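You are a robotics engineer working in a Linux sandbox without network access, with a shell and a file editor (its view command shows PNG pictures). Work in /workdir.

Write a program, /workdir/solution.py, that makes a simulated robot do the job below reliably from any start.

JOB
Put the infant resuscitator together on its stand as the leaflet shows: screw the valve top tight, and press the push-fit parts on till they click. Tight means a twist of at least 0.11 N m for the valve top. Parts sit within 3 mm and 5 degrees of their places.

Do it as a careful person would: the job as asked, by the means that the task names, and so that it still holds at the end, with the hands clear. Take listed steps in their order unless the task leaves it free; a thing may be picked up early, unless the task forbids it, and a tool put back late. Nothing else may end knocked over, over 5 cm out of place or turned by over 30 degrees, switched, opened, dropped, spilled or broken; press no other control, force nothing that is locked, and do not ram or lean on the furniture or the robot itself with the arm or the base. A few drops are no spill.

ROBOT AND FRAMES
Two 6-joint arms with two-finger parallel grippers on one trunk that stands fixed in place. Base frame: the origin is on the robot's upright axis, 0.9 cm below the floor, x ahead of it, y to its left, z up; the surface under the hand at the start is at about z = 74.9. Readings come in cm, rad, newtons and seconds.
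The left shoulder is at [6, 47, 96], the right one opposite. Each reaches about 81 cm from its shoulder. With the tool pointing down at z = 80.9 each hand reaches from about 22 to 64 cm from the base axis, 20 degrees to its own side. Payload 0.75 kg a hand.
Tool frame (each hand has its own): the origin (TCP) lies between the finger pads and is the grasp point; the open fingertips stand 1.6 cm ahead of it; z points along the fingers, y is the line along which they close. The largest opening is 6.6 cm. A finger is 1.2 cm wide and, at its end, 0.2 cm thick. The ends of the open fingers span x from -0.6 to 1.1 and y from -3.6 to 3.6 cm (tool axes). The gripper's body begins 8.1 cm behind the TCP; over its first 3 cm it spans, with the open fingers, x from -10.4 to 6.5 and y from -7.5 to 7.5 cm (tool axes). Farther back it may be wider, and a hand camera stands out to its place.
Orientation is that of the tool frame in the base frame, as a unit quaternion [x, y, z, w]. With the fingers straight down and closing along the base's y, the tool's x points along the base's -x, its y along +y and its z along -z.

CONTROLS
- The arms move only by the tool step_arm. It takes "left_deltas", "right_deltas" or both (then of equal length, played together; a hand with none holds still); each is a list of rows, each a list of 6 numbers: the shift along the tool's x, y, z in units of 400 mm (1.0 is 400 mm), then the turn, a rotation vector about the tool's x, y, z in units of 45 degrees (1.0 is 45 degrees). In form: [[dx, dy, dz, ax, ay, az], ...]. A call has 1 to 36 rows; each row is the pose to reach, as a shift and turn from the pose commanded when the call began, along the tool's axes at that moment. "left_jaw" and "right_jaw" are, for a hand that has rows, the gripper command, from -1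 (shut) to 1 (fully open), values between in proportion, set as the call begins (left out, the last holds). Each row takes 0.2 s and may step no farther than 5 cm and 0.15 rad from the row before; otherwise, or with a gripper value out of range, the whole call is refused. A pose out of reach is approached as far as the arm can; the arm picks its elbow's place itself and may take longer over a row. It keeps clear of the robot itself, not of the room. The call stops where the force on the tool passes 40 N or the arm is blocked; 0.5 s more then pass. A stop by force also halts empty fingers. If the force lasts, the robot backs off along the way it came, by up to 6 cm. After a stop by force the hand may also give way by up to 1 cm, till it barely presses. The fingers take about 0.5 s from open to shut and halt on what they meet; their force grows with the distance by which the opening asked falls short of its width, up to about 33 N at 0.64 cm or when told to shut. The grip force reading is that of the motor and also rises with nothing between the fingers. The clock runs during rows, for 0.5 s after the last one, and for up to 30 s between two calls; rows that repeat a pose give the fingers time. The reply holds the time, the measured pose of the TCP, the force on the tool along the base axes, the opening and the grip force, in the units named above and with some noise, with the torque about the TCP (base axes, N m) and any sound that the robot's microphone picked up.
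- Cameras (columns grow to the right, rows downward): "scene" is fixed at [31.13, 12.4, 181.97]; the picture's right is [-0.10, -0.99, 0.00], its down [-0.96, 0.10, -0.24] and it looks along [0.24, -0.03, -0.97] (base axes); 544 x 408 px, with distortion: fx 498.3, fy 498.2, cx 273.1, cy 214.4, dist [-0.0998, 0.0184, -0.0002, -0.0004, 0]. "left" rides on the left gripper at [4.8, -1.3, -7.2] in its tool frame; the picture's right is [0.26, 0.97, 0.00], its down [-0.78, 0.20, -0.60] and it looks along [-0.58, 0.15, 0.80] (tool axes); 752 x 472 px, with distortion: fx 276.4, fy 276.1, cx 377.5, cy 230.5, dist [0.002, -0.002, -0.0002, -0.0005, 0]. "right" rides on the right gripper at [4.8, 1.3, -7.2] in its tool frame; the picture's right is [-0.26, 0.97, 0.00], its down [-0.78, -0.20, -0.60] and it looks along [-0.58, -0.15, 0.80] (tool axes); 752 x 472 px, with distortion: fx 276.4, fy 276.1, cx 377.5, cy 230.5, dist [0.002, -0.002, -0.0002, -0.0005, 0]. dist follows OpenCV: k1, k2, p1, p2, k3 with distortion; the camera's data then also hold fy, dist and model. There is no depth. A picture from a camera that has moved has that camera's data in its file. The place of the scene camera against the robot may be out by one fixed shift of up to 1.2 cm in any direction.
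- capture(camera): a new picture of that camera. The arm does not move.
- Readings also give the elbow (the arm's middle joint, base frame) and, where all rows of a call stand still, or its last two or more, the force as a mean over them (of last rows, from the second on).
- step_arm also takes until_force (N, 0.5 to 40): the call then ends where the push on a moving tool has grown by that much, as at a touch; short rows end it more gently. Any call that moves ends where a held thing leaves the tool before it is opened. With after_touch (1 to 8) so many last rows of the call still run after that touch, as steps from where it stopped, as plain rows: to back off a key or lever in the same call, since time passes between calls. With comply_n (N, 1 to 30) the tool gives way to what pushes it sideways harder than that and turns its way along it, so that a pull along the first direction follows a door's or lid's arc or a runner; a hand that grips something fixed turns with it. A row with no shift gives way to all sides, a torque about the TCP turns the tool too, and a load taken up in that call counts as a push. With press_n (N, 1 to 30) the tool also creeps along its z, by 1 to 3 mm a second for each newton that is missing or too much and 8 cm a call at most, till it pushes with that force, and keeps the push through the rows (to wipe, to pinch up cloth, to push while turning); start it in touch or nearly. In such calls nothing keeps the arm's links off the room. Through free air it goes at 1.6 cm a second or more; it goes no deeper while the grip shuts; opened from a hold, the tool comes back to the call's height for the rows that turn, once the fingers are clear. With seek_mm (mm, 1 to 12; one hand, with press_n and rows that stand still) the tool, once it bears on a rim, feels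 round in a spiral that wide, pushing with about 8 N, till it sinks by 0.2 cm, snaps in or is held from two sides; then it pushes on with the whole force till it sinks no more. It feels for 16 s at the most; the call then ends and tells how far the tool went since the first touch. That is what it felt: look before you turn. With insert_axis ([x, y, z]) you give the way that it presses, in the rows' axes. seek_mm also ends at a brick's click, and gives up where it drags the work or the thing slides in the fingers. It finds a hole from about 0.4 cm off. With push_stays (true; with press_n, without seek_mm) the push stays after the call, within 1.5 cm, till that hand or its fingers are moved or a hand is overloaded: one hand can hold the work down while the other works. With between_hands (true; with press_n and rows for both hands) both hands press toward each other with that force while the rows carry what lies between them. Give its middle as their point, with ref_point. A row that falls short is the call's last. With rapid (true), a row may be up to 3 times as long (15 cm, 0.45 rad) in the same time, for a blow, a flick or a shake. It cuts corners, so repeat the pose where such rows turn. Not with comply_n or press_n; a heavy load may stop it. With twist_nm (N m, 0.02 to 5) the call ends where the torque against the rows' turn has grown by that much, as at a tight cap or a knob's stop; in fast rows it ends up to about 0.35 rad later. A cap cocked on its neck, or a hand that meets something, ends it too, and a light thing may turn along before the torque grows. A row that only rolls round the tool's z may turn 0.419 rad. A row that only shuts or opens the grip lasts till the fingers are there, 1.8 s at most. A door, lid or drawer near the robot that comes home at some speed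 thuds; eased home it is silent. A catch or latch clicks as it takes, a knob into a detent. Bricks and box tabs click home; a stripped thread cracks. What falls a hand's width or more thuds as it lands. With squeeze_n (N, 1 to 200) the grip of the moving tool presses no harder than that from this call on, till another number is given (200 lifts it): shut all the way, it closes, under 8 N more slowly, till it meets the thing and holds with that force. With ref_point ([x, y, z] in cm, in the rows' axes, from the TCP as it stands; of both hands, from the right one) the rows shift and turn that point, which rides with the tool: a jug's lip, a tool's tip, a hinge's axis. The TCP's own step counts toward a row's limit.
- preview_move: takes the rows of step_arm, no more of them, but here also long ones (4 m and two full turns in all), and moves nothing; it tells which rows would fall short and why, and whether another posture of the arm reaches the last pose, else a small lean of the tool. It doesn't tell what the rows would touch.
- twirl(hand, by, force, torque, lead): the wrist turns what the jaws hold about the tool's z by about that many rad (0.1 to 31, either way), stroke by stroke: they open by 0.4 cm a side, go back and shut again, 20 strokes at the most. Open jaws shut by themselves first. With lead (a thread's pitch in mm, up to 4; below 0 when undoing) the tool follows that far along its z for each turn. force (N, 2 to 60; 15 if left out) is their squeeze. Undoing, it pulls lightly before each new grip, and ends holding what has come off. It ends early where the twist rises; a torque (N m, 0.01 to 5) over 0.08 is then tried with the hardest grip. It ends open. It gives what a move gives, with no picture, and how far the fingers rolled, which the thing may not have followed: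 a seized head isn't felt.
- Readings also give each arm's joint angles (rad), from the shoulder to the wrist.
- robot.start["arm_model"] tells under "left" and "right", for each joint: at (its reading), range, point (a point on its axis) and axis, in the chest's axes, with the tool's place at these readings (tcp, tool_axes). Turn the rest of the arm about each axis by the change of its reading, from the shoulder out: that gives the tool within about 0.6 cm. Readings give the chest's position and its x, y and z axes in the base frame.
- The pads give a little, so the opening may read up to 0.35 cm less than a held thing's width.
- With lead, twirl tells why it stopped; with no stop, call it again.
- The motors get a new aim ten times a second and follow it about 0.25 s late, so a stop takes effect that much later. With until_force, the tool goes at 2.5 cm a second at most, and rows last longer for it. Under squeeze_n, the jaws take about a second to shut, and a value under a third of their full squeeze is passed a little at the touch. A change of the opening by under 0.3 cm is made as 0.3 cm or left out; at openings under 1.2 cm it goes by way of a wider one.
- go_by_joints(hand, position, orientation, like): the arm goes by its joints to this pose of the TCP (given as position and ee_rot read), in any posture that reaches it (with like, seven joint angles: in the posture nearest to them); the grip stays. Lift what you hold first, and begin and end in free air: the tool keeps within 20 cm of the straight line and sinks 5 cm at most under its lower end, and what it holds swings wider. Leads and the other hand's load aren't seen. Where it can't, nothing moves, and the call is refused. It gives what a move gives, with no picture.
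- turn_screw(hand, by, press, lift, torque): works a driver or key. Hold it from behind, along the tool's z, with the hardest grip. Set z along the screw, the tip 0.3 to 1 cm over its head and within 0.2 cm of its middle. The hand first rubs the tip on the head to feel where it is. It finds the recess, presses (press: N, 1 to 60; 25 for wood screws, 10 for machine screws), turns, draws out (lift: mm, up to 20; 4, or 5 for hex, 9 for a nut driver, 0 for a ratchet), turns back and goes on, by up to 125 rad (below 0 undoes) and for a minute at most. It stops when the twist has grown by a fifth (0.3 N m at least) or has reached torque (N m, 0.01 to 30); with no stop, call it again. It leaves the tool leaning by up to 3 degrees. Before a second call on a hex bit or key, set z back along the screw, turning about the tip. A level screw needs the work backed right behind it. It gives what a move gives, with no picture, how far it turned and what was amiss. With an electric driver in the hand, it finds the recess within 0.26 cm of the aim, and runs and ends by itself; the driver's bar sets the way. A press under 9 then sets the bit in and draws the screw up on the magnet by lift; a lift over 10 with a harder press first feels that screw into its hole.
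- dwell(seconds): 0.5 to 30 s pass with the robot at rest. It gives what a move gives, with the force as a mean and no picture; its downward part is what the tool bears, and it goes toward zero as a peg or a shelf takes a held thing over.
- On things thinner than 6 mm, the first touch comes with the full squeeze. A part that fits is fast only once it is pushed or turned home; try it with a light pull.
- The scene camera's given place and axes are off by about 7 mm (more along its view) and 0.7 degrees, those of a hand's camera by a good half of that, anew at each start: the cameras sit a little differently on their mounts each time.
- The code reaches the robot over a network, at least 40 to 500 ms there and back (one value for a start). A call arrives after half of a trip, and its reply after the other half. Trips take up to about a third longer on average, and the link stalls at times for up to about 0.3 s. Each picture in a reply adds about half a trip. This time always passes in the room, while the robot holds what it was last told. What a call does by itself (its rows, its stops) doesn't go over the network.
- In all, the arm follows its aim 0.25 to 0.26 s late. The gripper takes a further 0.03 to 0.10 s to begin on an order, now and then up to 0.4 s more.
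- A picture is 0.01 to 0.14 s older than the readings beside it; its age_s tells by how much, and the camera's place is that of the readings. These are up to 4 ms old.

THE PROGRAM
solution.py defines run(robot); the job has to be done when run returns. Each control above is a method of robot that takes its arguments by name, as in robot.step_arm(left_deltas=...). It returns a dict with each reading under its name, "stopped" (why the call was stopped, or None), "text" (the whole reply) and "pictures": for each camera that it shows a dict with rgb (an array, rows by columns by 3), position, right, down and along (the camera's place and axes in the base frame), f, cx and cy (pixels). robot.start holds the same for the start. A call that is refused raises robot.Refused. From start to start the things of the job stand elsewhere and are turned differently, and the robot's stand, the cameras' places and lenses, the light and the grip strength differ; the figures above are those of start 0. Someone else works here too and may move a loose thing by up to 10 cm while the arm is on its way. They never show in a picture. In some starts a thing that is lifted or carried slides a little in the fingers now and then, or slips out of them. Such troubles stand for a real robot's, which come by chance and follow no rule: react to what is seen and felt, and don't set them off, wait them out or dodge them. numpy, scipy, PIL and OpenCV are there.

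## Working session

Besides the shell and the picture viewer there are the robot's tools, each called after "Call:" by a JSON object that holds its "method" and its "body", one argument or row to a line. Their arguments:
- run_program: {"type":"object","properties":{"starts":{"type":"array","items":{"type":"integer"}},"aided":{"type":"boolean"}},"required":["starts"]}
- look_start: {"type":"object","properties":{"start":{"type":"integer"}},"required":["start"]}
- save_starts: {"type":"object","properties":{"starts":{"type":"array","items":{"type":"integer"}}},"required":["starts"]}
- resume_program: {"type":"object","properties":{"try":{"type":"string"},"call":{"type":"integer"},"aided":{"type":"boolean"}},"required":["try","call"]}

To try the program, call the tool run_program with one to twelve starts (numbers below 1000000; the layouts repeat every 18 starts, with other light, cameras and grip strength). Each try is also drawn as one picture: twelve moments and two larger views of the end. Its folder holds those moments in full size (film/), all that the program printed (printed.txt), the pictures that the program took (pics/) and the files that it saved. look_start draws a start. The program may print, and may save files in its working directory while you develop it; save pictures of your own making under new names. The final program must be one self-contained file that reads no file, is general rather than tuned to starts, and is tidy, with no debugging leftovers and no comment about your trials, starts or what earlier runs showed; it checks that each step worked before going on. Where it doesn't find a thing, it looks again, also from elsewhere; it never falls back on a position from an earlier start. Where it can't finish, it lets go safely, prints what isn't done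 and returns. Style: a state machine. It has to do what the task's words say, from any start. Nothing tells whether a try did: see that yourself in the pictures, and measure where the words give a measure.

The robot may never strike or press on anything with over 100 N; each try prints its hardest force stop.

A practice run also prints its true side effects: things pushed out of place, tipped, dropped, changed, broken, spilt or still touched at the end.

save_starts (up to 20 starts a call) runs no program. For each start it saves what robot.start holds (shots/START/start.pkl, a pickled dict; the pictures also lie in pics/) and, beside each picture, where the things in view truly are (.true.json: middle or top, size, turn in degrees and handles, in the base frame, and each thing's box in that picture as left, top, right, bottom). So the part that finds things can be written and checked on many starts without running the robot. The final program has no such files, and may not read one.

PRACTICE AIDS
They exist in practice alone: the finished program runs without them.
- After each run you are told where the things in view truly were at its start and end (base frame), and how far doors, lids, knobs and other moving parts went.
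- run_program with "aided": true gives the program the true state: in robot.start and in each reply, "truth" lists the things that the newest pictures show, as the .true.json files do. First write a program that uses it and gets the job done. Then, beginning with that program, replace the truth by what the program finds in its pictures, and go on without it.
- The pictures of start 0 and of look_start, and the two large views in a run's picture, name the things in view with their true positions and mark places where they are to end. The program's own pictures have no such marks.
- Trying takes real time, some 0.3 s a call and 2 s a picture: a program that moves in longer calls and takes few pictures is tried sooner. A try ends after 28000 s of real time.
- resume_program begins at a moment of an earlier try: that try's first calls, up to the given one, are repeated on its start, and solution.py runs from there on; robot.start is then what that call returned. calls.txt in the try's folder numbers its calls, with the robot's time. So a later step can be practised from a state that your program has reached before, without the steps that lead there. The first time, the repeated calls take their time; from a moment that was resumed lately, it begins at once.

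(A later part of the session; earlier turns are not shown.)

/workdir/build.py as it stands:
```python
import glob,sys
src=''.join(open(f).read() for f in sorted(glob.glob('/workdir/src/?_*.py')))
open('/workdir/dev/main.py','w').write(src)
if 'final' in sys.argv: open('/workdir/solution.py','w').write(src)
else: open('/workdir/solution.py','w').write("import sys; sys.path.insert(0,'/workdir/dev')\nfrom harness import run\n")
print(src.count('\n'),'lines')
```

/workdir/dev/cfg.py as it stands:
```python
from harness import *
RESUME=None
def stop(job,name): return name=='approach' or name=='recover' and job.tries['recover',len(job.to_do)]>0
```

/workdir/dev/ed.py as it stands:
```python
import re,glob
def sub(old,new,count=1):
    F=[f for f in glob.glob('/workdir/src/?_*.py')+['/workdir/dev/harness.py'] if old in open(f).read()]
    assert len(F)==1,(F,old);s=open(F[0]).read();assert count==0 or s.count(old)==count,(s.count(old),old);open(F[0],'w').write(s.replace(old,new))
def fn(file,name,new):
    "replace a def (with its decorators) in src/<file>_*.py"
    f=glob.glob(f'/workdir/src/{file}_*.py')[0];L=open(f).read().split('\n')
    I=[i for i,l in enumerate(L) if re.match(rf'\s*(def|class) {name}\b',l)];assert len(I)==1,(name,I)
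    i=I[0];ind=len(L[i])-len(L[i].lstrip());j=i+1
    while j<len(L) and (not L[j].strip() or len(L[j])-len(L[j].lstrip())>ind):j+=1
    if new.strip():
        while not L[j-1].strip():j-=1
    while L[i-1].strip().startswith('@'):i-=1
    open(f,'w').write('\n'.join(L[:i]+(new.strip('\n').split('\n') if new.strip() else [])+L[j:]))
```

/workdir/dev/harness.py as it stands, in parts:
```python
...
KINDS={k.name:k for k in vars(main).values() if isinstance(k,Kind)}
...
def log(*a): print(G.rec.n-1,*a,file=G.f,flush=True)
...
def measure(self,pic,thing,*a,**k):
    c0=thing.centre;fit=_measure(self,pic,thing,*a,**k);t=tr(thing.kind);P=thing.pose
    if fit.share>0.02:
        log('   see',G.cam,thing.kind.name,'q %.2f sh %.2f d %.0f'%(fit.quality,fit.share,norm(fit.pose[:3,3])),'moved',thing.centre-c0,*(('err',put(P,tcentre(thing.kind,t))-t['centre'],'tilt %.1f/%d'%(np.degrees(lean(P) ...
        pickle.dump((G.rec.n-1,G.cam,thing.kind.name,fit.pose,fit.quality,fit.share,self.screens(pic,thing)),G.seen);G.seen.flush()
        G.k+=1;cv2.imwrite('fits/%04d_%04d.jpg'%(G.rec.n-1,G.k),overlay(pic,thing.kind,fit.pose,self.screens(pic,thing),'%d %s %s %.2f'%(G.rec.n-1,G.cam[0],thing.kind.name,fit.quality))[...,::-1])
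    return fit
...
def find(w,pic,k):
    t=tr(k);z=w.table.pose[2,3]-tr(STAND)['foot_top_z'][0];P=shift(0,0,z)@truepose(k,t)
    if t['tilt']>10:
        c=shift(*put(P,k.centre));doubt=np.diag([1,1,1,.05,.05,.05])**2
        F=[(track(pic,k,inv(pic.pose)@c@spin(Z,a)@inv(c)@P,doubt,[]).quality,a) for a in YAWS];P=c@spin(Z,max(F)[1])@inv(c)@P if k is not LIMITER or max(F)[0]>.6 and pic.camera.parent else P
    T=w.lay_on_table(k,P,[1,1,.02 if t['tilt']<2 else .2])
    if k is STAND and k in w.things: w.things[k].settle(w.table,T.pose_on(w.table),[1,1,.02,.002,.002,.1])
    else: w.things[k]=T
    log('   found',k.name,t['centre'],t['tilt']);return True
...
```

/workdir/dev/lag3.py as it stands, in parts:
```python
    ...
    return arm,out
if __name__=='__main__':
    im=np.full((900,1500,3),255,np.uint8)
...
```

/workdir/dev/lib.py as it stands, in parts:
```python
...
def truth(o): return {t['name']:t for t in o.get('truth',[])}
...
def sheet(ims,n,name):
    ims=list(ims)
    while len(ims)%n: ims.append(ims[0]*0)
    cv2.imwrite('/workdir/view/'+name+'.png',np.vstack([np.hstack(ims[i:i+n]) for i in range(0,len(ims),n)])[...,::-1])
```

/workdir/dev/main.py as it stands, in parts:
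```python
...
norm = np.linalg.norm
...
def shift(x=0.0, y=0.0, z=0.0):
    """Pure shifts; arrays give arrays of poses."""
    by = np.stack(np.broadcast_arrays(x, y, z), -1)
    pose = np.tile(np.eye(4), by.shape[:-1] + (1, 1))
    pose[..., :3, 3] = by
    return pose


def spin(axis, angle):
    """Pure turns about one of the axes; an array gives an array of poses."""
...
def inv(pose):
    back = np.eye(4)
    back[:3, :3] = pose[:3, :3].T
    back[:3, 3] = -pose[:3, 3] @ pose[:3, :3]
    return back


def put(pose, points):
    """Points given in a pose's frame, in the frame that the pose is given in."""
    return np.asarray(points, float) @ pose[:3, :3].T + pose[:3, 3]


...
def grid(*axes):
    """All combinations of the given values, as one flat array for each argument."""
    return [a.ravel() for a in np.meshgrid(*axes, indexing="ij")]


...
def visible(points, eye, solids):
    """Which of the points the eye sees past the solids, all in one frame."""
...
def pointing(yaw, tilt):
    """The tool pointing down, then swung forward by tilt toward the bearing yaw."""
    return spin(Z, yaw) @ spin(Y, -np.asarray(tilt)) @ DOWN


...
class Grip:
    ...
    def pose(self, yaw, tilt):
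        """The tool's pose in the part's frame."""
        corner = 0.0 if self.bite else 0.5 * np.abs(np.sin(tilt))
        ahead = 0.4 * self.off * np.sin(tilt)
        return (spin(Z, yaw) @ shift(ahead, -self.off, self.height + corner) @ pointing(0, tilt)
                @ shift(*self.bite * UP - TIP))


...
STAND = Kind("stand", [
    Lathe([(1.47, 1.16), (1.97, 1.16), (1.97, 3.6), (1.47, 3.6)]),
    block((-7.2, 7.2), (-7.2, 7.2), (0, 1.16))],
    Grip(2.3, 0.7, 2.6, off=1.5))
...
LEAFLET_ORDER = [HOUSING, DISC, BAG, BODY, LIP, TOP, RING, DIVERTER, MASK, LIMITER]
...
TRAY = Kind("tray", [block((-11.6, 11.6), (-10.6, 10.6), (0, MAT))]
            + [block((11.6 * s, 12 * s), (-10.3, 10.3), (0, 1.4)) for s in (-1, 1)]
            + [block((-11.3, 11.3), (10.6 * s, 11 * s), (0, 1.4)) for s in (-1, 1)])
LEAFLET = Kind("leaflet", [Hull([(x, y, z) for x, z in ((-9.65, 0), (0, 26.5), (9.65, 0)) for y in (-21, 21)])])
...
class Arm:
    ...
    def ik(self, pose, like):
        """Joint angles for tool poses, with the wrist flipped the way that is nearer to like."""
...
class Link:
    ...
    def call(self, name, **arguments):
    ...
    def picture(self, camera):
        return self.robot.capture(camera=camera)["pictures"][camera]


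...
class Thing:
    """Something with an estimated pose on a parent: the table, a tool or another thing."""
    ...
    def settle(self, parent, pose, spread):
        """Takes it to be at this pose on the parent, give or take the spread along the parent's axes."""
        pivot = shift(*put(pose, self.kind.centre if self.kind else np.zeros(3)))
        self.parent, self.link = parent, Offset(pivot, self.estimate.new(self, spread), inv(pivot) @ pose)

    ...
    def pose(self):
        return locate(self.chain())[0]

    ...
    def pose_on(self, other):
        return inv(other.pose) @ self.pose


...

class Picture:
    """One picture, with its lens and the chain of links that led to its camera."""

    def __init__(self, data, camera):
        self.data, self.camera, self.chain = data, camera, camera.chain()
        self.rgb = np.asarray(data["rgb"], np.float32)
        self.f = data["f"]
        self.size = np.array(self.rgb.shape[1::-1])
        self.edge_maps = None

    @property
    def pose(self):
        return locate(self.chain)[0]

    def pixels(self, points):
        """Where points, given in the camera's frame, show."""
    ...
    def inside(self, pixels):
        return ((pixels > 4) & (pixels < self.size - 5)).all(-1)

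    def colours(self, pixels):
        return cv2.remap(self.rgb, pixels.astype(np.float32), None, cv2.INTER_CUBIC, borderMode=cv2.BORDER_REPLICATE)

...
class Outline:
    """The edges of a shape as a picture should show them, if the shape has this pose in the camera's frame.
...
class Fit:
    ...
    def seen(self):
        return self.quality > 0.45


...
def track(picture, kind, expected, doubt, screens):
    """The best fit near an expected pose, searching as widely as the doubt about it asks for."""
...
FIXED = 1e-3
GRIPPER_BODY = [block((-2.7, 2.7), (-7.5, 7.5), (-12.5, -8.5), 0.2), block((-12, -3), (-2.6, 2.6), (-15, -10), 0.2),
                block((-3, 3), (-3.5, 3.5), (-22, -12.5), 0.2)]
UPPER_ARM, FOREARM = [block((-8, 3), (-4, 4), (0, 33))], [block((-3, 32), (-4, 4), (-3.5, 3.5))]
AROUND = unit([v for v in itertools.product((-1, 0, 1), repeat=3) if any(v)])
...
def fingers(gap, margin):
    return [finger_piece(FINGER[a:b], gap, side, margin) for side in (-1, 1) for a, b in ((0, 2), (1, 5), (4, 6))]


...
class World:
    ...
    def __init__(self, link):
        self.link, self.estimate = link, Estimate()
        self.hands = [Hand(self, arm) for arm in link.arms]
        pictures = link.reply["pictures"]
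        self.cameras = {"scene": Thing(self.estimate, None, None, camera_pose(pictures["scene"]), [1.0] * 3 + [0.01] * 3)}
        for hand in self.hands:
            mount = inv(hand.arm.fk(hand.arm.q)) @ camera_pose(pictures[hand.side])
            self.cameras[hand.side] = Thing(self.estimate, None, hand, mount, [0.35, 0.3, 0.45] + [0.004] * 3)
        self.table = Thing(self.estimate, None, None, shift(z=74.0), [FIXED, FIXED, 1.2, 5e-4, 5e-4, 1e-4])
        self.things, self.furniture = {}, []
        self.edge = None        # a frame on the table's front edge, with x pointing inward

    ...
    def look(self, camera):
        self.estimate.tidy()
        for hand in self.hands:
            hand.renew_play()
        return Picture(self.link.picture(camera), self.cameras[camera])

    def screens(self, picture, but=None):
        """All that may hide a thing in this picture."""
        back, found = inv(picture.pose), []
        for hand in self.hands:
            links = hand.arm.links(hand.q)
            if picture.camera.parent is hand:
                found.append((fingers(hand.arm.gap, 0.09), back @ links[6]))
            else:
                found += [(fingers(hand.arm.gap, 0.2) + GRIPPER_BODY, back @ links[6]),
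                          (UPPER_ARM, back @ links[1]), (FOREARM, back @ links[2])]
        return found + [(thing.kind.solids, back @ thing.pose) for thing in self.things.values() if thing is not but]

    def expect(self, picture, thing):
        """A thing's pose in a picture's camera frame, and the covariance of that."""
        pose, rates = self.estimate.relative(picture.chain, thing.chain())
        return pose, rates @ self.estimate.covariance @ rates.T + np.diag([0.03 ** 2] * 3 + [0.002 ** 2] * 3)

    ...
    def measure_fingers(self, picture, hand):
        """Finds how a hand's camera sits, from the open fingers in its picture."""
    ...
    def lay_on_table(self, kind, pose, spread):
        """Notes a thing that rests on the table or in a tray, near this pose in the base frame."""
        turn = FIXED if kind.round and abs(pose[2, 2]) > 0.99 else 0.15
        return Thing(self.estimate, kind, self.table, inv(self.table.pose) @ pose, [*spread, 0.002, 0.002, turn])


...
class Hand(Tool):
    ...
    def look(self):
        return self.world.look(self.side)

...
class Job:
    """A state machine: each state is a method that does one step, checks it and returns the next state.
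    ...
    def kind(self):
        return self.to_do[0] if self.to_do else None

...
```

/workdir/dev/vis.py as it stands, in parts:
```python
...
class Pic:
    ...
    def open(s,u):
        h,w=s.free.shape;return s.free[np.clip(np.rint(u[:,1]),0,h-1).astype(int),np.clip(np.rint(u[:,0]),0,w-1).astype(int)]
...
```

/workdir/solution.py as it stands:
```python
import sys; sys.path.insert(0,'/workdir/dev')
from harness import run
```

View /workdir/runs/022_start17/film.png

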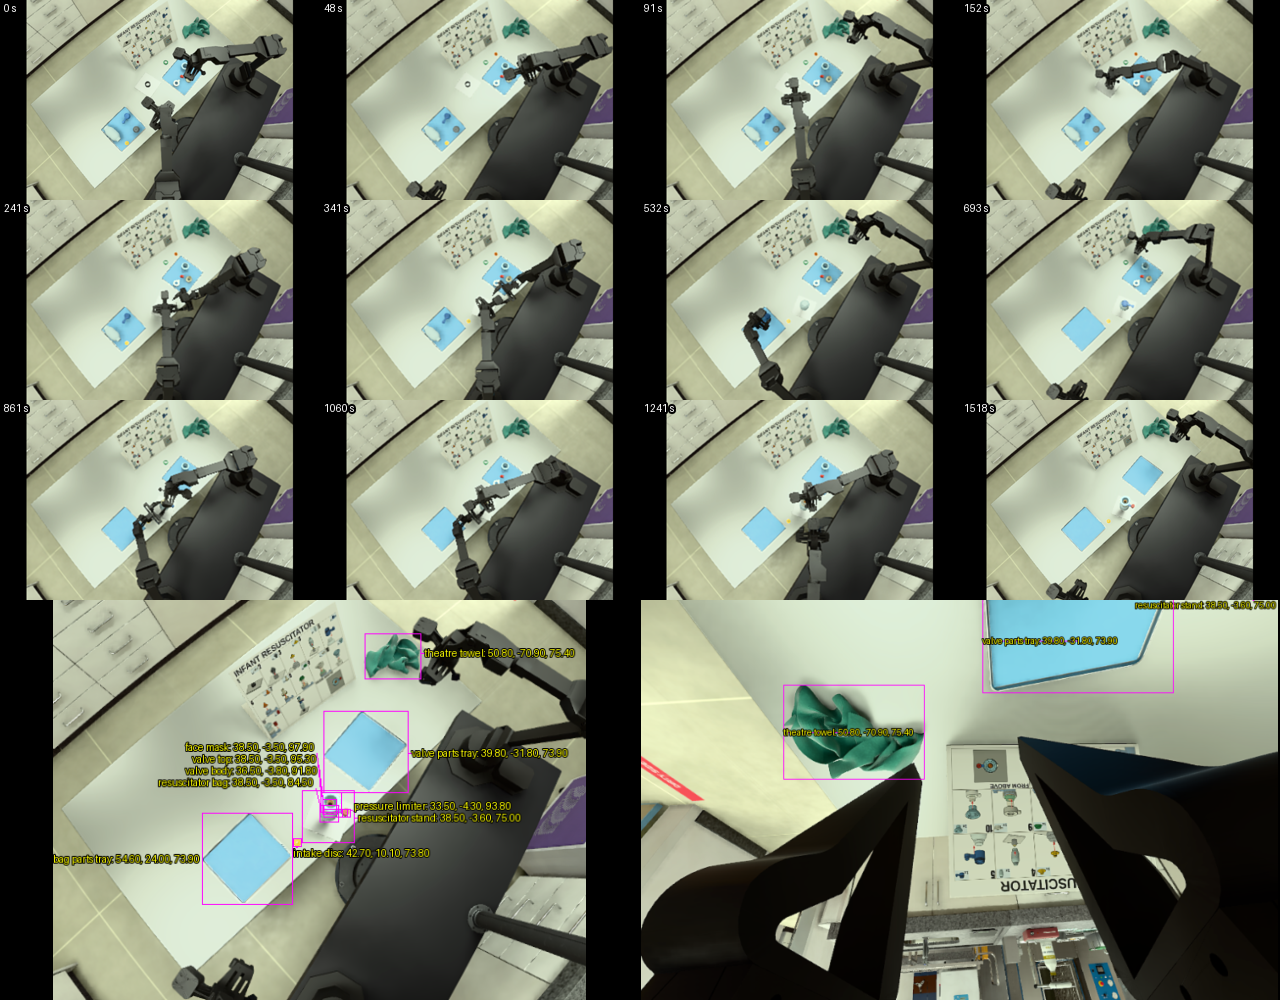

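```bash
cd /workdir; for s in 0 1 2 3 4 5 6 7 8 9 10 11; do d=runs/023_start$s; echo $s $(stat -c %y $d/ck/0000_survey.pkl | cut -c12-19) $(stat -c %y $d/log.txt | cut -c12-19) $(grep -E 'see' $d/log.txt | grep stand | awk '{printf "%s ", $6}') $(grep -E 'PRINT|!!' $d/log.txt); done; cat start0/pics/000_scene.true.json 2>/dev/null | head -c 900; ls start0/pics shots | head -40
```

```text
0 05:34:15 05:37:05 0.84 0.72 0.78 0.77 0.77 0.70 0.84 0.71 0.67 0.73
1 05:34:47 05:37:02 0.70 0.73 0.71 0.76 0.67 0.62 0.75 0.70 0.64 0.71
2 05:34:47 05:37:29 0.81 0.72 0.80 0.74 0.87 0.76 0.76 0.64 0.58 0.83
3 05:34:15 05:36:56 0.79 0.78 0.79 0.82 0.79 0.79 0.76 0.66 0.60 0.81
4 05:34:46 05:37:12 0.82 0.74 0.77 0.77 0.84 0.75 0.78 0.63 0.61 0.80 65 !! ['stopped in row 6 (right hand): the held thing left the tool; the commanded pose is now the measured one']
5 05:34:29 05:36:55 0.71 0.72 0.76 0.75 0.79 0.79 0.78 0.69 0.63 0.78
6 05:34:30 05:37:09 0.66 0.77 0.78 0.79 0.68 0.64 0.67 0.61 0.53 0.67
7 05:34:48 05:37:16 0.74 0.64 0.66 0.76 0.74 0.75 0.73 0.64 0.61 0.67
8 05:34:30 05:37:00 0.78 0.76 0.84 0.82 0.81 0.77 0.79 0.72 0.70 0.78
9 05:34:31 05:37:03 0.82 0.69 0.79 0.78 0.82 0.79 0.79 0.68 0.62 0.84
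10 05:34:16 05:36:45 0.51 0.72 0.75 0.80 0.71 0.69 0.71 0.67 0.59 0.72
11 05:34:16 05:36:44 0.72 0.67 0.76 0.78 0.83 0.76 0.78 0.63 0.58 0.81
shots:
0
1
10
11
12
13
14
15
16
17
2
3
4
5
6
7
8
9

start0/pics:
000_left.json
000_left.png
000_right.json
000_right.png
000_scene.json
000_scene.png
```

```bash
cd /workdir; cd dev && cat > rep.py <<'E'
"replays the survey of recorded runs"
import main,lib,glob,pickle,time,sys
from main import *
np.set_printoptions(precision=2,suppress=True,linewidth=220)
main.dbg=lambda *a:None
NAMES={'stand':'resuscitator stand','bag':'resuscitator bag','leaflet':'resuscitator leaflet'}
def tcentre(kind,t): return np.array([{'valve body':2,'exhaust diverter':.55}.get(kind.name,0),0,t['size'][2]/2])
def truepose(kind,t):
    R=spin(Z,np.radians(t['yaw'])+{'exhaust diverter':np.pi,'leaflet':np.pi/2}.get(kind.name,0))@spin(Y,np.radians(t['tilt']))
    return shift(*t['centre'])@R@shift(*-tcentre(kind,t))
class Replay:
    Refused=KeyError
    def __init__(s,run):
        s.L=lib.load(run);s.i=0;s.truth={};s.later={}
        for n,_,_,o in s.L[::-1]: s.truth.update(lib.truth(o))
        s.start=s.next()
    def next(s):
        o=s.L[s.i][3];s.i+=1
        for p in o['pictures'].values():p['rgb']=lib.rgb(p)
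        return o
    def __getattr__(s,name): return lambda **k:s.next()
def pictures(job,upto):
    r=job.link.robot;P=[]
    while r.i<=upto:
        n,name,kw,o=r.L[r.i]
        if name=='capture':
            p=job.world.look(kw['camera']);p.name='%d%s'%(n,kw['camera'][0])
            if n<7: job.world.measure_fingers(p,p.camera.parent)
            else: P.append(p)
        else: job.link.call(name)
    return P
def load(run,upto=26):
    r=Replay(run);job=Job(r);return job,pictures(job,upto),r.truth
RUNS=['023_start%d/'%i for i in range(12)]+['022']
lib.load=(lambda f:lambda run:f(run.rstrip('/')) if not run.endswith('/') else [x for x in _all('/workdir/runs/'+run+'log.pkl')])(lib.load)
def _all(p):
    f=open(p,'rb')
    while True:
        try: yield pickle.load(f)
        except EOFError: return
E
python - <<'E'
from rep import *
for run in RUNS:
    job,P,T=load(run);w=job.world
    out=[]
    for n,t in T.items():
        k=TRAY if 'tray' in n else next((k for k in [STAND,LEAFLET]+LEAFLET_ORDER if NAMES.get(k.name,k.name)==n),None)
        if not k: continue
        s=[Outline(p,k,inv(p.pose)@truepose(k,t),w.screens(p)).share for p in P]
        if k in(STAND,TRAY,LEAFLET): out.append(k.name[:2]+':'+''.join(str(min(9,int(x*10))) for x in s))
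        elif s[0]<.8 or sum(x>.8 for x in s)<4: out.append(k.name+':'+''.join(str(min(9,int(x*10))) for x in s))
    print(run[4:],np.round(P[0].pose[:3,3]),round(P[0].f),*out)
E
```

```text
start0/ [ 31.  12. 182.] 498 st:949983990 tr:979440990 tr:909905996 le:916961697
start1/ [ 15.  14. 180.] 343 st:909909990 tr:909808934 le:916906879 tr:969944992
start2/ [ 18. -10. 185.] 472 st:949919997 membrane ring:009909906 tr:909808944 le:905904759 tr:979961990
start3/ [  9.  30. 209.] 514 st:999949995 tr:909908943 tr:979750990 le:926937999
start4/ [  7. -10. 226.] 514 st:999958992 tr:969750990 tr:909905996 le:906950798
start5/ [  9.   7. 209.] 514 st:939909995 tr:909907944 tr:979842990 le:906915889
start6/ [ 52.  50. 168.] 400 st:929916999 tr:909907943 tr:919991990 le:915925789
start7/ [ 17. -23. 173.] 429 st:999938993 tr:979630990 tr:909905997 le:907950697
start8/ [ -4. -66. 189.] 514 st:989937992 membrane ring:009909930 valve top:009909990 exhaust diverter:409907999 face mask:009900999 tr:979750990 tr:409905975 le:736940797
start9/ [ -0.  25. 203.] 514 st:969919992 tr:979530990 tr:909807930 le:916926888
start10/ [ 10.  46. 212.] 435 st:989906990 valve body:399000990 tr:879640990 tr:909908952 le:946941798
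start11/ [ 14.  29. 187.] 401 st:999937992 intake housing:199990990 intake disc:099080990 bag:199090990 tr:909905986 tr:599660990 le:916950799
 [ 32.  12. 184.] 318 st:949927999 tr:909909943 tr:959961990 le:915904779
```

```bash
cd /workdir/dev && cat > col.py <<'E'
from rep import *
def tint(c): 
    l=np.log(c.clip(0)+8);return np.stack([l[...,0]-l[...,1],l[...,2]-l[...,1],l.max(-1)],-1)
def sample(p,k,pose,screens):
    eye=inv(pose)[:3,3];S=k.skins[0][::max(1,len(k.skins[0])//300)]
    keep=visible(S,eye,k.solids)&p.inside(p.pixels(put(pose,S)))
    for solids,place in screens: keep[keep]=visible(put(inv(place)@pose,S[keep]),inv(place)[:3,3],solids)
    if keep.sum()<5: return None
    return tint(p.colours(p.pixels(put(pose,S[keep]))[None])[0])
def white(p):
    t=tint(p.rgb[::8,::8]).reshape(-1,3);t=t[(t[:,2]>np.log(100))&(np.abs(t[:,0])<.2)&(t[:,1]<.15)&(t[:,1]>-.35)];return np.median(t,0)
if __name__=='__main__':
  D=collections.defaultdict(list)
  for run in RUNS:
    job,P,T=load(run);w=job.world
    w.table.settle(None,shift(z=T[NAMES['stand']]['foot_top_z'][0]),[FIXED]*6)
    for k in [STAND]+LEAFLET_ORDER:
        t=T[NAMES.get(k.name,k.name)];w.things[k]=w.lay_on_table(k,truepose(k,t),[.05,.05,.05])
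    for i in (0,2,3,6,7): w.measure(P[i],w.things[STAND])
    print(run[4:],*[white(P[i]) for i in (0,2,3,6,7)])
    for p in P:
        for k,th in list(w.things.items())+[(TRAY,w.lay_on_table(TRAY,truepose(TRAY,t),[.05]*3)) for n,t in T.items() if 'tray' in n]:
            sc=w.screens(p,th);f=track(p,k,*w.expect(p,th),sc)
            if f.share>.9:
                s=sample(p,k,f.pose,sc);D[k.name].append([*np.median(s,0)-white(p),f.quality])
  for n,d in D.items():
    d=np.array(d);print('%-17s'%n,len(d),*[np.percentile(d[:,i],[2,15,50,85,98]) for i in range(4)])
E
python col.py; python - <<'E'
from col import *
import harness
L={n:o for n,_,_,o in lib.load('022')}
f=open(glob.glob('/workdir/runs/022*/seen.pkl')[0],'rb');D=collections.defaultdict(list)
class C: 
    def chain(s): return ()
while True:
    try: n,cam,name,pose,q,sh,sc=pickle.load(f)
    except EOFError: break
    if n<30 or q<.4 or (name=='intake disc' and n>143): continue
    d=L[n]['pictures'][cam];d['rgb']=lib.rgb(d);p=Picture(d,C());s=sample(p,harness.KINDS[name],pose,sc)
    if s is not None: D[name].append([*np.median(s,0)-white(p),q])
for n,d in D.items():
    d=np.array(d);print('%-17s'%n,len(d),*[np.percentile(d[:,i],[2,15,50,85,98]) for i in range(4)])
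E
```

```text
start0/ [ 0.07 -0.01  5.35] [ 0.   -0.09  5.4 ] [ 0.01 -0.1   5.28] [-0.02 -0.09  5.28] [-0.03 -0.08  5.34]
start1/ [-0.   -0.02  5.12] [-0.01 -0.07  5.14] [-0.01 -0.07  5.09] [-0.02  0.03  5.3 ] [-0.02  0.03  5.22]
start2/ [0.03 0.02 5.09] [-0.07 -0.06  5.09] [-0.08 -0.06  5.19] [-0.05  0.05  5.21] [-0.04  0.04  5.21]
start3/ [ 0.01 -0.01  4.98] [-0.03 -0.03  5.14] [-0.03 -0.03  5.13] [0.05 0.06 5.18] [0.05 0.05 5.16]
start4/ [ 0.05 -0.05  5.14] [0.   0.09 5.18] [0.   0.08 5.16] [ 0.07 -0.03  5.3 ] [ 0.07 -0.03  5.29]
start5/ [ 0.04 -0.1   5.09] [0.01 0.   5.06] [0.01 0.   5.1 ] [0.1  0.02 5.25] [0.11 0.02 5.24]
start6/ [-0.07 -0.07  5.27] [ 0.05 -0.02  5.16] [ 0.04 -0.02  5.14] [0.07 0.02 5.28] [0.08 0.01 5.17]
start7/ [-0.02  0.05  5.32] [-0.02  0.    5.23] [-0.01 -0.01  5.12] [0.01 0.01 5.37] [0.01 0.01 5.44]
start8/ [ 0.09 -0.05  5.41] [ 0.08 -0.05  5.45] [ 0.09 -0.05  5.39] [ 0.02 -0.18  5.52] [ 0.03 -0.18  5.45]
start9/ [ 0.03 -0.06  5.18] [-0.01  0.    5.22] [-0.    0.    5.14] [-0.04 -0.04  5.26] [-0.04 -0.04  5.41]
start10/ [ 0.01 -0.04  5.09] [-0.01 -0.03  5.05] [-0.01 -0.03  5.09] [ 0.   -0.01  5.32] [ 0.01 -0.02  5.27]
start11/ [-0.02  0.04  5.1 ] [-0.01  0.    5.3 ] [-0.    0.    5.26] [-0.07 -0.01  5.25] [-0.06 -0.02  5.2 ]
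 [-0.06 -0.13  5.25] [-0.03 -0.09  5.21] [-0.03 -0.09  5.15] [-0.03 -0.15  5.29] [-0.03 -0.16  5.42]
stand             79 [-0.09 -0.04 -0.01  0.06  0.17] [-0.19 -0.02  0.03  0.11  0.16] [-2.71 -2.24 -1.44 -0.95 -0.57] [0.18 0.38 0.67 0.78 0.85]
intake housing    73 [-0.21 -0.15 -0.07  0.06  0.23] [-0.24 -0.05  0.09  0.15  0.22] [-2.92 -2.31 -0.59 -0.32 -0.18] [0.05 0.13 0.71 0.78 0.83]
intake disc       69 [-0.06  0.04  0.1   0.15  0.19] [-1.08 -0.82 -0.58 -0.07  0.19] [-2.9  -2.31  0.02  0.13  0.22] [0.1  0.22 0.68 0.79 0.84]
bag               68 [-0.26 -0.13 -0.1  -0.    0.15] [-0.14  0.01  0.04  0.09  0.17] [-2.95 -2.41 -0.03  0.16  0.28] [0.09 0.15 0.36 0.75 0.81]
valve body        74 [-0.91 -0.69 -0.53 -0.03  0.22] [-0.2   0.08  0.38  0.47  0.52] [-2.79 -1.92 -0.27 -0.13  0.13] [0.07 0.27 0.66 0.73 0.79]
lip valve         74 [-0.03  0.13  0.43  0.54  0.58] [-0.88 -0.67 -0.41 -0.1   0.13] [-2.75 -1.91 -0.1   0.02  0.13] [0.   0.18 0.76 0.87 0.91]
valve top         65 [-0.11 -0.06 -0.03  0.07  0.22] [-0.25 -0.1  -0.04  0.04  0.25] [-2.75 -2.48 -0.29 -0.15 -0.02] [0.11 0.17 0.61 0.7  0.8 ]
membrane ring     58 [-1.08 -0.91 -0.63 -0.17  0.22] [-0.43 -0.3  -0.19  0.    0.21] [-2.65 -1.29 -0.39 -0.25 -0.12] [0.06 0.32 0.72 0.79 0.88]
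exhaust diverter  75 [-0.25 -0.09 -0.06  0.02  0.15] [-0.15 -0.    0.06  0.1   0.22] [-2.71 -2.37 -0.06  0.11  0.29] [0.08 0.16 0.8  0.86 0.9 ]
face mask         66 [-0.35 -0.3  -0.22  0.04  0.21] [-0.2  -0.01  0.09  0.14  0.19] [-2.82 -2.62 -0.19  0.03  0.16] [0.05 0.16 0.64 0.76 0.83]
pressure limiter  73 [-0.32  0.01  0.49  0.9   1.12] [-0.25 -0.05  0.07  0.2   0.32] [-2.76 -2.18 -0.3  -0.1   0.07] [0.08 0.25 0.63 0.84 0.91]
tray              70 [-0.43 -0.4  -0.29  0.05  0.18] [-0.22 -0.02  0.2   0.25  0.28] [-2.64 -2.36  0.    0.17  0.35] [0.17 0.27 0.59 0.67 0.7 ]
stand             40 [-0.    0.02  0.02  0.04  0.05] [-0.04 -0.03  0.    0.03  0.04] [-2.16 -2.12 -2.   -1.71 -1.35] [0.58 0.69 0.73 0.79 0.83]
intake housing    47 [-0.15 -0.08 -0.06 -0.04 -0.03] [0.03 0.04 0.06 0.09 0.12] [-1.35 -1.22 -0.96 -0.64 -0.55] [0.62 0.71 0.76 0.8  0.82]
intake disc       7 [0.12 0.14 0.22 0.23 0.23] [-1.1  -1.01 -0.95 -0.66 -0.6 ] [-0.53 -0.38 -0.27 -0.02 -0.02] [0.42 0.43 0.79 0.83 0.83]
bag               73 [-0.2  -0.12 -0.09 -0.08 -0.07] [0.02 0.03 0.04 0.06 0.09] [-0.62 -0.37 -0.2   0.    0.11] [0.55 0.68 0.75 0.85 0.87]
valve body        81 [-0.97 -0.76 -0.56 -0.37 -0.27] [0.22 0.3  0.38 0.42 0.44] [-0.8  -0.67 -0.44 -0.23 -0.13] [0.51 0.59 0.71 0.88 0.91]
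lip valve         21 [0.51 0.52 0.66 0.68 0.69] [-1.44 -1.31 -0.92 -0.46 -0.45] [-0.7  -0.59 -0.47 -0.28 -0.2 ] [0.52 0.59 0.73 0.85 0.89]
valve top         68 [-0.08  0.02  0.04  0.07  0.1 ] [-0.27 -0.21 -0.17 -0.12  0.04] [-0.54 -0.31 -0.19 -0.02  0.07] [0.53 0.58 0.63 0.74 0.79]
exhaust diverter  43 [-0.07 -0.02 -0.01  0.01  0.01] [-0.06 -0.    0.01  0.04  0.12] [-0.18 -0.11  0.01  0.13  0.23] [0.61 0.63 0.68 0.78 0.81]
face mask         31 [-0.33 -0.26 -0.21 -0.18 -0.18] [0.07 0.08 0.11 0.14 0.16] [-0.78 -0.66 -0.29 -0.14 -0.02] [0.62 0.73 0.77 0.82 0.92]
pressure limiter  20 [0.67 0.76 0.89 1.19 1.28] [-0.21 -0.06 -0.01  0.21  0.24] [-0.64 -0.59 -0.43 -0.21 -0.11] [0.66 0.69 0.74 0.81 0.84]
membrane ring     23 [-1.28 -1.04 -0.73 -0.5   0.03] [-0.54 -0.46 -0.41 -0.33 -0.18] [-1.03 -0.91 -0.62 -0.45 -0.01] [0.62 0.75 0.82 0.85 0.86]
```

```bash
cd /workdir/dev && cat > fm.py <<'E'
from rep import *
ims=[]
for run,i in ((RUNS[0],2),(RUNS[0],7),(RUNS[5],3),(RUNS[8],0)):
    job,P,T=load(run);w=job.world;p=P[i]
    x,y=grid(np.arange(0,p.size[0],6),np.arange(0,p.size[1],6));pts=np.stack([(x-p.data['cx'])/p.f,(y-p.data['cy'])/p.f,1+0*x],1)*(50 if i else 120)
    keep=np.ones(len(x),bool)
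    for solids,place in w.screens(p): keep[keep]=visible(put(inv(place),pts[keep]),inv(place)[:3,3],solids)
    im=(255*(p.rgb/255)**.6).astype(np.uint8)
    for a,b in p.pixels(pts[~keep]): cv2.circle(im,(int(a),int(b)),1,(255,0,255),-1)
    for k in [STAND]+LEAFLET_ORDER:
        o=Outline(p,k,inv(p.pose)@truepose(k,T[NAMES.get(k.name,k.name)]),w.screens(p))
        for a,b in o.pixels: cv2.circle(im,(int(a),int(b)),0,(255,255,0),-1)
    ims.append(cv2.resize(im,(700,440)))
lib.sheet(ims,2,'a')
E
python fm.py
```

```text
(no output)
```

View /workdir/view/a.png

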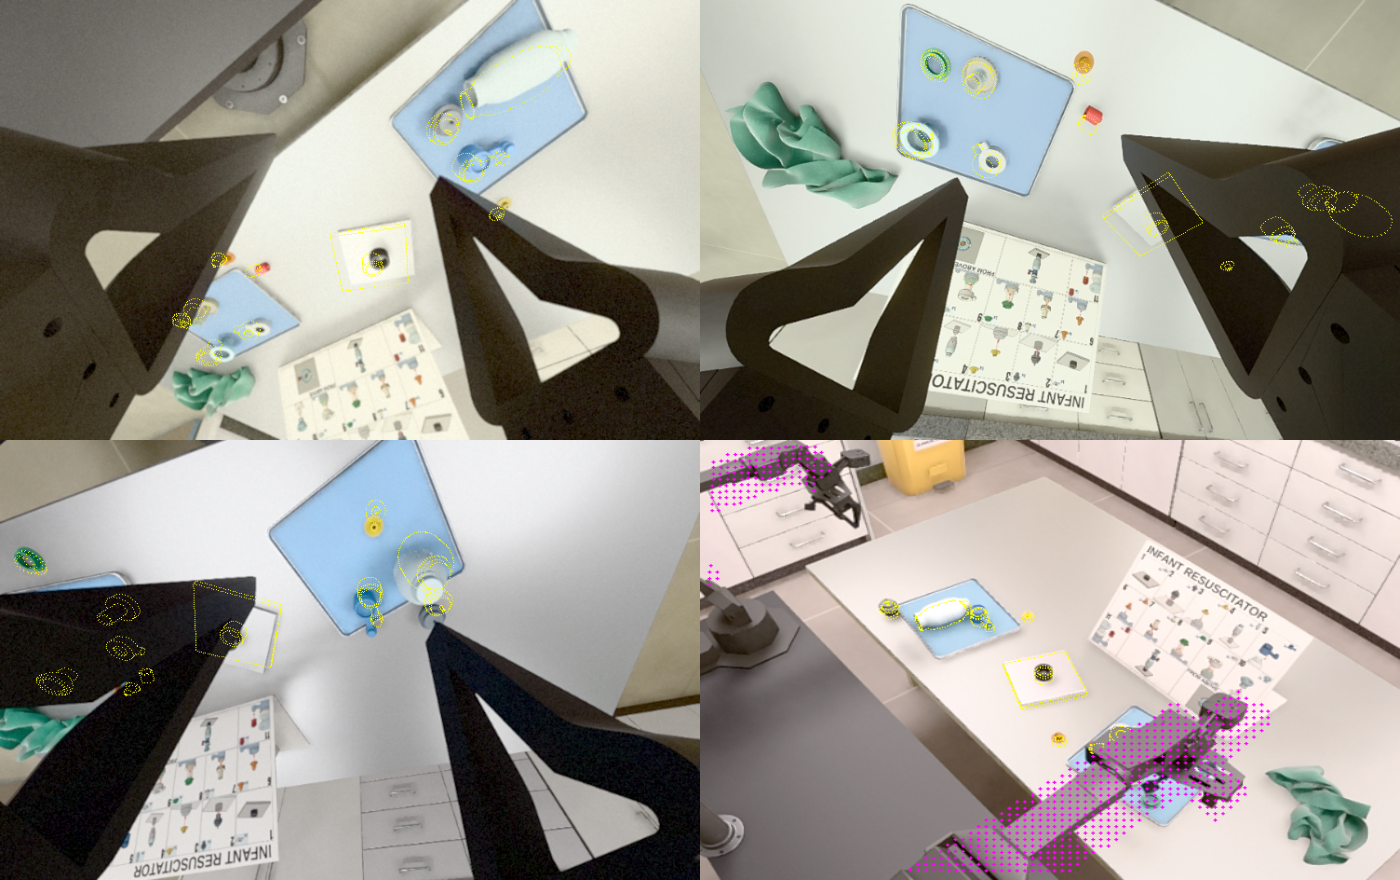

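```bash
cd /workdir/dev && python - <<'E'
from ed import *
sub('''        return Picture(self.link.picture(camera), self.cameras[camera])

    def screens(self, picture, but=None):
        """All that may hide a thing in this picture."""
        back, found = inv(picture.pose), []
        for hand in self.hands:
            links = hand.arm.links(hand.q)
            if picture.camera.parent is hand:
                found.append((fingers(hand.arm.gap, 0.09), back @ links[6]))
            else:
                found += [(fingers(hand.arm.gap, 0.2) + GRIPPER_BODY, back @ links[6]),
                          (UPPER_ARM, back @ links[1]), (FOREARM, back @ links[2])]
        return found + [(thing.kind.solids, back @ thing.pose) for thing in self.things.values() if thing is not but]
''','''        picture = Picture(self.link.picture(camera), self.cameras[camera], self.whites[camera])
        for hand in self.hands:
            links = inv(picture.pose) @ hand.arm.links(hand.q)
            if hand.side == camera:
                picture.arms.append((fingers(hand.arm.gap, 0.09), links[6]))
            else:
                picture.arms += [(fingers(hand.arm.gap, 0.2) + GRIPPER_BODY, links[6]),
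                                 (UPPER_ARM, links[1]), (FOREARM, links[2])]
        return picture

    def screens(self, picture, but=None):
        """All that may hide a thing in this picture."""
        back = inv(picture.pose)
        return picture.arms + [(thing.kind.solids, back @ thing.pose) for thing in self.things.values() if thing is not but]
''')
sub('''        self.table = Thing(self.estimate, None, None, shift(z=74.0)''','''        self.whites = {name: white_of(pictures[name]["rgb"]) for name in self.cameras}
        self.table = Thing(self.estimate, None, None, shift(z=74.0)''')
sub('''class Picture:
    """One picture, with its lens and the chain of links that led to its camera."""

    def __init__(self, data, camera):
        self.data, self.camera, self.chain = data, camera, camera.chain()
''','''def tint(rgb):
    """Colours as the logarithms of red over green, of blue over green and of the brightness."""
    logs = np.log(np.clip(rgb, 0, None) + 8.0)
    return np.stack([logs[..., 0] - logs[..., 1], logs[..., 2] - logs[..., 1], logs.max(-1)], -1)


def white_of(rgb):
    """The tint that a camera gives the table and the other pale things in the room."""
    red, blue, light = tints = tint(rgb[::4, ::4]).reshape(-1, 3).T
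    return np.median(tints[:, (light > np.median(light) - 0.2) & (np.abs(red) < 0.22) & (np.abs(blue + 0.1) < 0.28)], 1)


class Picture:
    """One picture, with its lens, the chain of links that led to its camera, and the arms as they stood."""

    def __init__(self, data, camera, white):
        self.data, self.camera, self.chain, self.white, self.arms = data, camera, camera.chain(), white, []
''')
E
cd .. && python build.py && cd dev && python fm.py && python col.py | tail -12 && python - <<'E'
from rep import *
job,P,T=load(RUNS[0]);w=job.world;h=w.hands[1];cam=w.cameras['right'].pose_on(h)
x,y=grid(np.arange(20,78,4.),np.arange(-64,17,2.));pts=np.c_[x,y,75+0*x];n=0
for X_,Y_,yaw,tilt in [(29,32,0,0),(42,34,0,0.05),(48,30,0,.3),(36,18,.5,0.1)]:
    pose=shift(X_,-Y_,109)@pointing(yaw,tilt);q=h.arm.ik(pose,h.rest);print(q,(q>h.arm.low).all()&(q<h.arm.high).all())
    ok=norm(pts-(pose@cam)[:3,3],axis=1)<62
    for d in AROUND*3:
        ok&=P[7].inside(P[7].pixels(put(inv(pose@cam),pts+d)))&visible(put(inv(pose),pts+d),cam[:3,3],fingers(6.6,.09))
    n=n+ok
for r in n.reshape(15,-1)[::-1,::-1]: print(''.join(map(str,r)))
for run in RUNS:
    job,P,T=load(run);print(*[job.world.whites[c]-white_of(P[i].rgb) for c,i in (('scene',0),('left',2),('right',6))])
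E
```

```text
1822 lines
stand             49 [-0.08 -0.04 -0.01  0.03  0.06] [-0.05  0.01  0.04  0.1   0.16] [-1.93 -1.56 -1.23 -0.92 -0.55] [0.51 0.64 0.74 0.81 0.85]
intake housing    45 [-0.22 -0.15 -0.1  -0.06 -0.05] [0.06 0.08 0.1  0.15 0.18] [-0.73 -0.61 -0.52 -0.26 -0.16] [0.65 0.71 0.76 0.79 0.83]
intake disc       50 [0.04 0.07 0.11 0.16 0.19] [-1.08 -0.88 -0.64 -0.44 -0.32] [-0.1  -0.02  0.06  0.15  0.23] [0.54 0.61 0.73 0.81 0.86]
bag               39 [-0.36 -0.15 -0.11 -0.09 -0.  ] [0.   0.02 0.06 0.09 0.16] [-0.16 -0.09  0.06  0.2   0.32] [0.12 0.17 0.65 0.78 0.83]
valve body        54 [-0.9  -0.76 -0.6  -0.48 -0.35] [0.3  0.33 0.4  0.47 0.53] [-0.42 -0.36 -0.22 -0.11  0.08] [0.53 0.58 0.69 0.74 0.8 ]
lip valve         57 [0.29 0.36 0.45 0.54 0.58] [-0.89 -0.69 -0.48 -0.29 -0.13] [-0.34 -0.19 -0.05  0.05  0.14] [0.   0.69 0.81 0.87 0.91]
valve top         39 [-0.08 -0.06 -0.04 -0.03 -0.01] [-0.09 -0.06 -0.03  0.    0.04] [-0.44 -0.34 -0.23 -0.14  0.01] [0.53 0.6  0.65 0.73 0.83]
membrane ring     47 [-1.09 -0.94 -0.75 -0.54 -0.25] [-0.44 -0.32 -0.21 -0.11  0.05] [-0.65 -0.52 -0.34 -0.22 -0.09] [0.6  0.68 0.75 0.81 0.88]
exhaust diverter  46 [-0.13 -0.08 -0.07 -0.05 -0.03] [0.02 0.04 0.06 0.09 0.11] [-0.14 -0.11  0.02  0.14  0.29] [0.69 0.79 0.84 0.87 0.9 ]
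face mask         43 [-0.36 -0.31 -0.26 -0.2  -0.16] [0.03 0.06 0.11 0.14 0.2 ] [-0.31 -0.21 -0.06  0.08  0.19] [0.51 0.63 0.71 0.78 0.84]
pressure limiter  49 [-0.01  0.33  0.71  0.96  1.15] [-0.11 -0.02  0.09  0.23  0.29] [-0.58 -0.38 -0.19 -0.08  0.06] [0.4  0.54 0.76 0.85 0.91]
tray              28 [-0.44 -0.41 -0.34 -0.29 -0.2 ] [0.16 0.19 0.22 0.25 0.27] [-0.04  0.01  0.11  0.24  0.39] [0.57 0.62 0.67 0.7  0.71]
[ 0.58 -0.28  1.76 -0.    1.65  0.58] True
[ 0.36  0.05  1.41 -0.02  1.63  0.35] True
[ 0.44  0.14  1.32 -0.13  1.41  0.44] True
[ 0.78  0.14  1.3  -0.03  1.61  0.28] True
00000001111000111111222222222222221110000
00000111222222221111122222222222221111011
00012222222222222223223333333343222211111
00001122222222222223223333344444443111111
00000122222112222222322334444444443321111
00001111222222222111234444444444443321111
00001111112222222222233333334444444333222
00000000001222222222223333333333322332222
00011111111111111122223333333333322111111
01122222222222222111122223322222211111122
11112222222222222211111111111111122222222
11111111110011111111111111111111111111112
11000000000000000001111111111111111111111
00000000000000000000000000011111111111111
00000000000000000000000000000000001111111
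[-0.    0.    0.01] [ 0.   -0.    0.06] [ 0.   -0.    0.06]
[ 0.01 -0.01 -0.01] [-0.01  0.   -0.02] [ 0.  -0.  -0.1]
[ 0.   -0.    0.02] [-0.01  0.01  0.03] [-0.  0. -0.]
[0. 0. 0.] [ 0.   -0.   -0.07] [ 0.   -0.   -0.06]
[ 0.   -0.   -0.01] [-0.    0.    0.05] [ 0.06 -0.03  0.11]
[ 0.   -0.   -0.02] [ 0.    0.   -0.07] [ 0.   -0.   -0.05]
[ 0.   -0.    0.01] [ 0.01 -0.01 -0.02] [0.01 0.   0.01]
[ 0.   -0.   -0.02] [-0.    0.   -0.03] [ 0.01 -0.01 -0.03]
[0. 0. 0.] [ 0.01 -0.   -0.08] [ 0.01 -0.   -0.03]
[ 0.   -0.    0.01] [-0.    0.    0.03] [ 0.   -0.   -0.01]
[ 0. -0. -0.] [ 0.   -0.01  0.15] [ 0.   -0.    0.03]
[-0.    0.    0.01] [ 0.02 -0.01 -0.16] [ 0.   -0.   -0.01]
[ 0.   -0.    0.01] [-0.    0.01  0.09] [0.01 0.   0.13]
```

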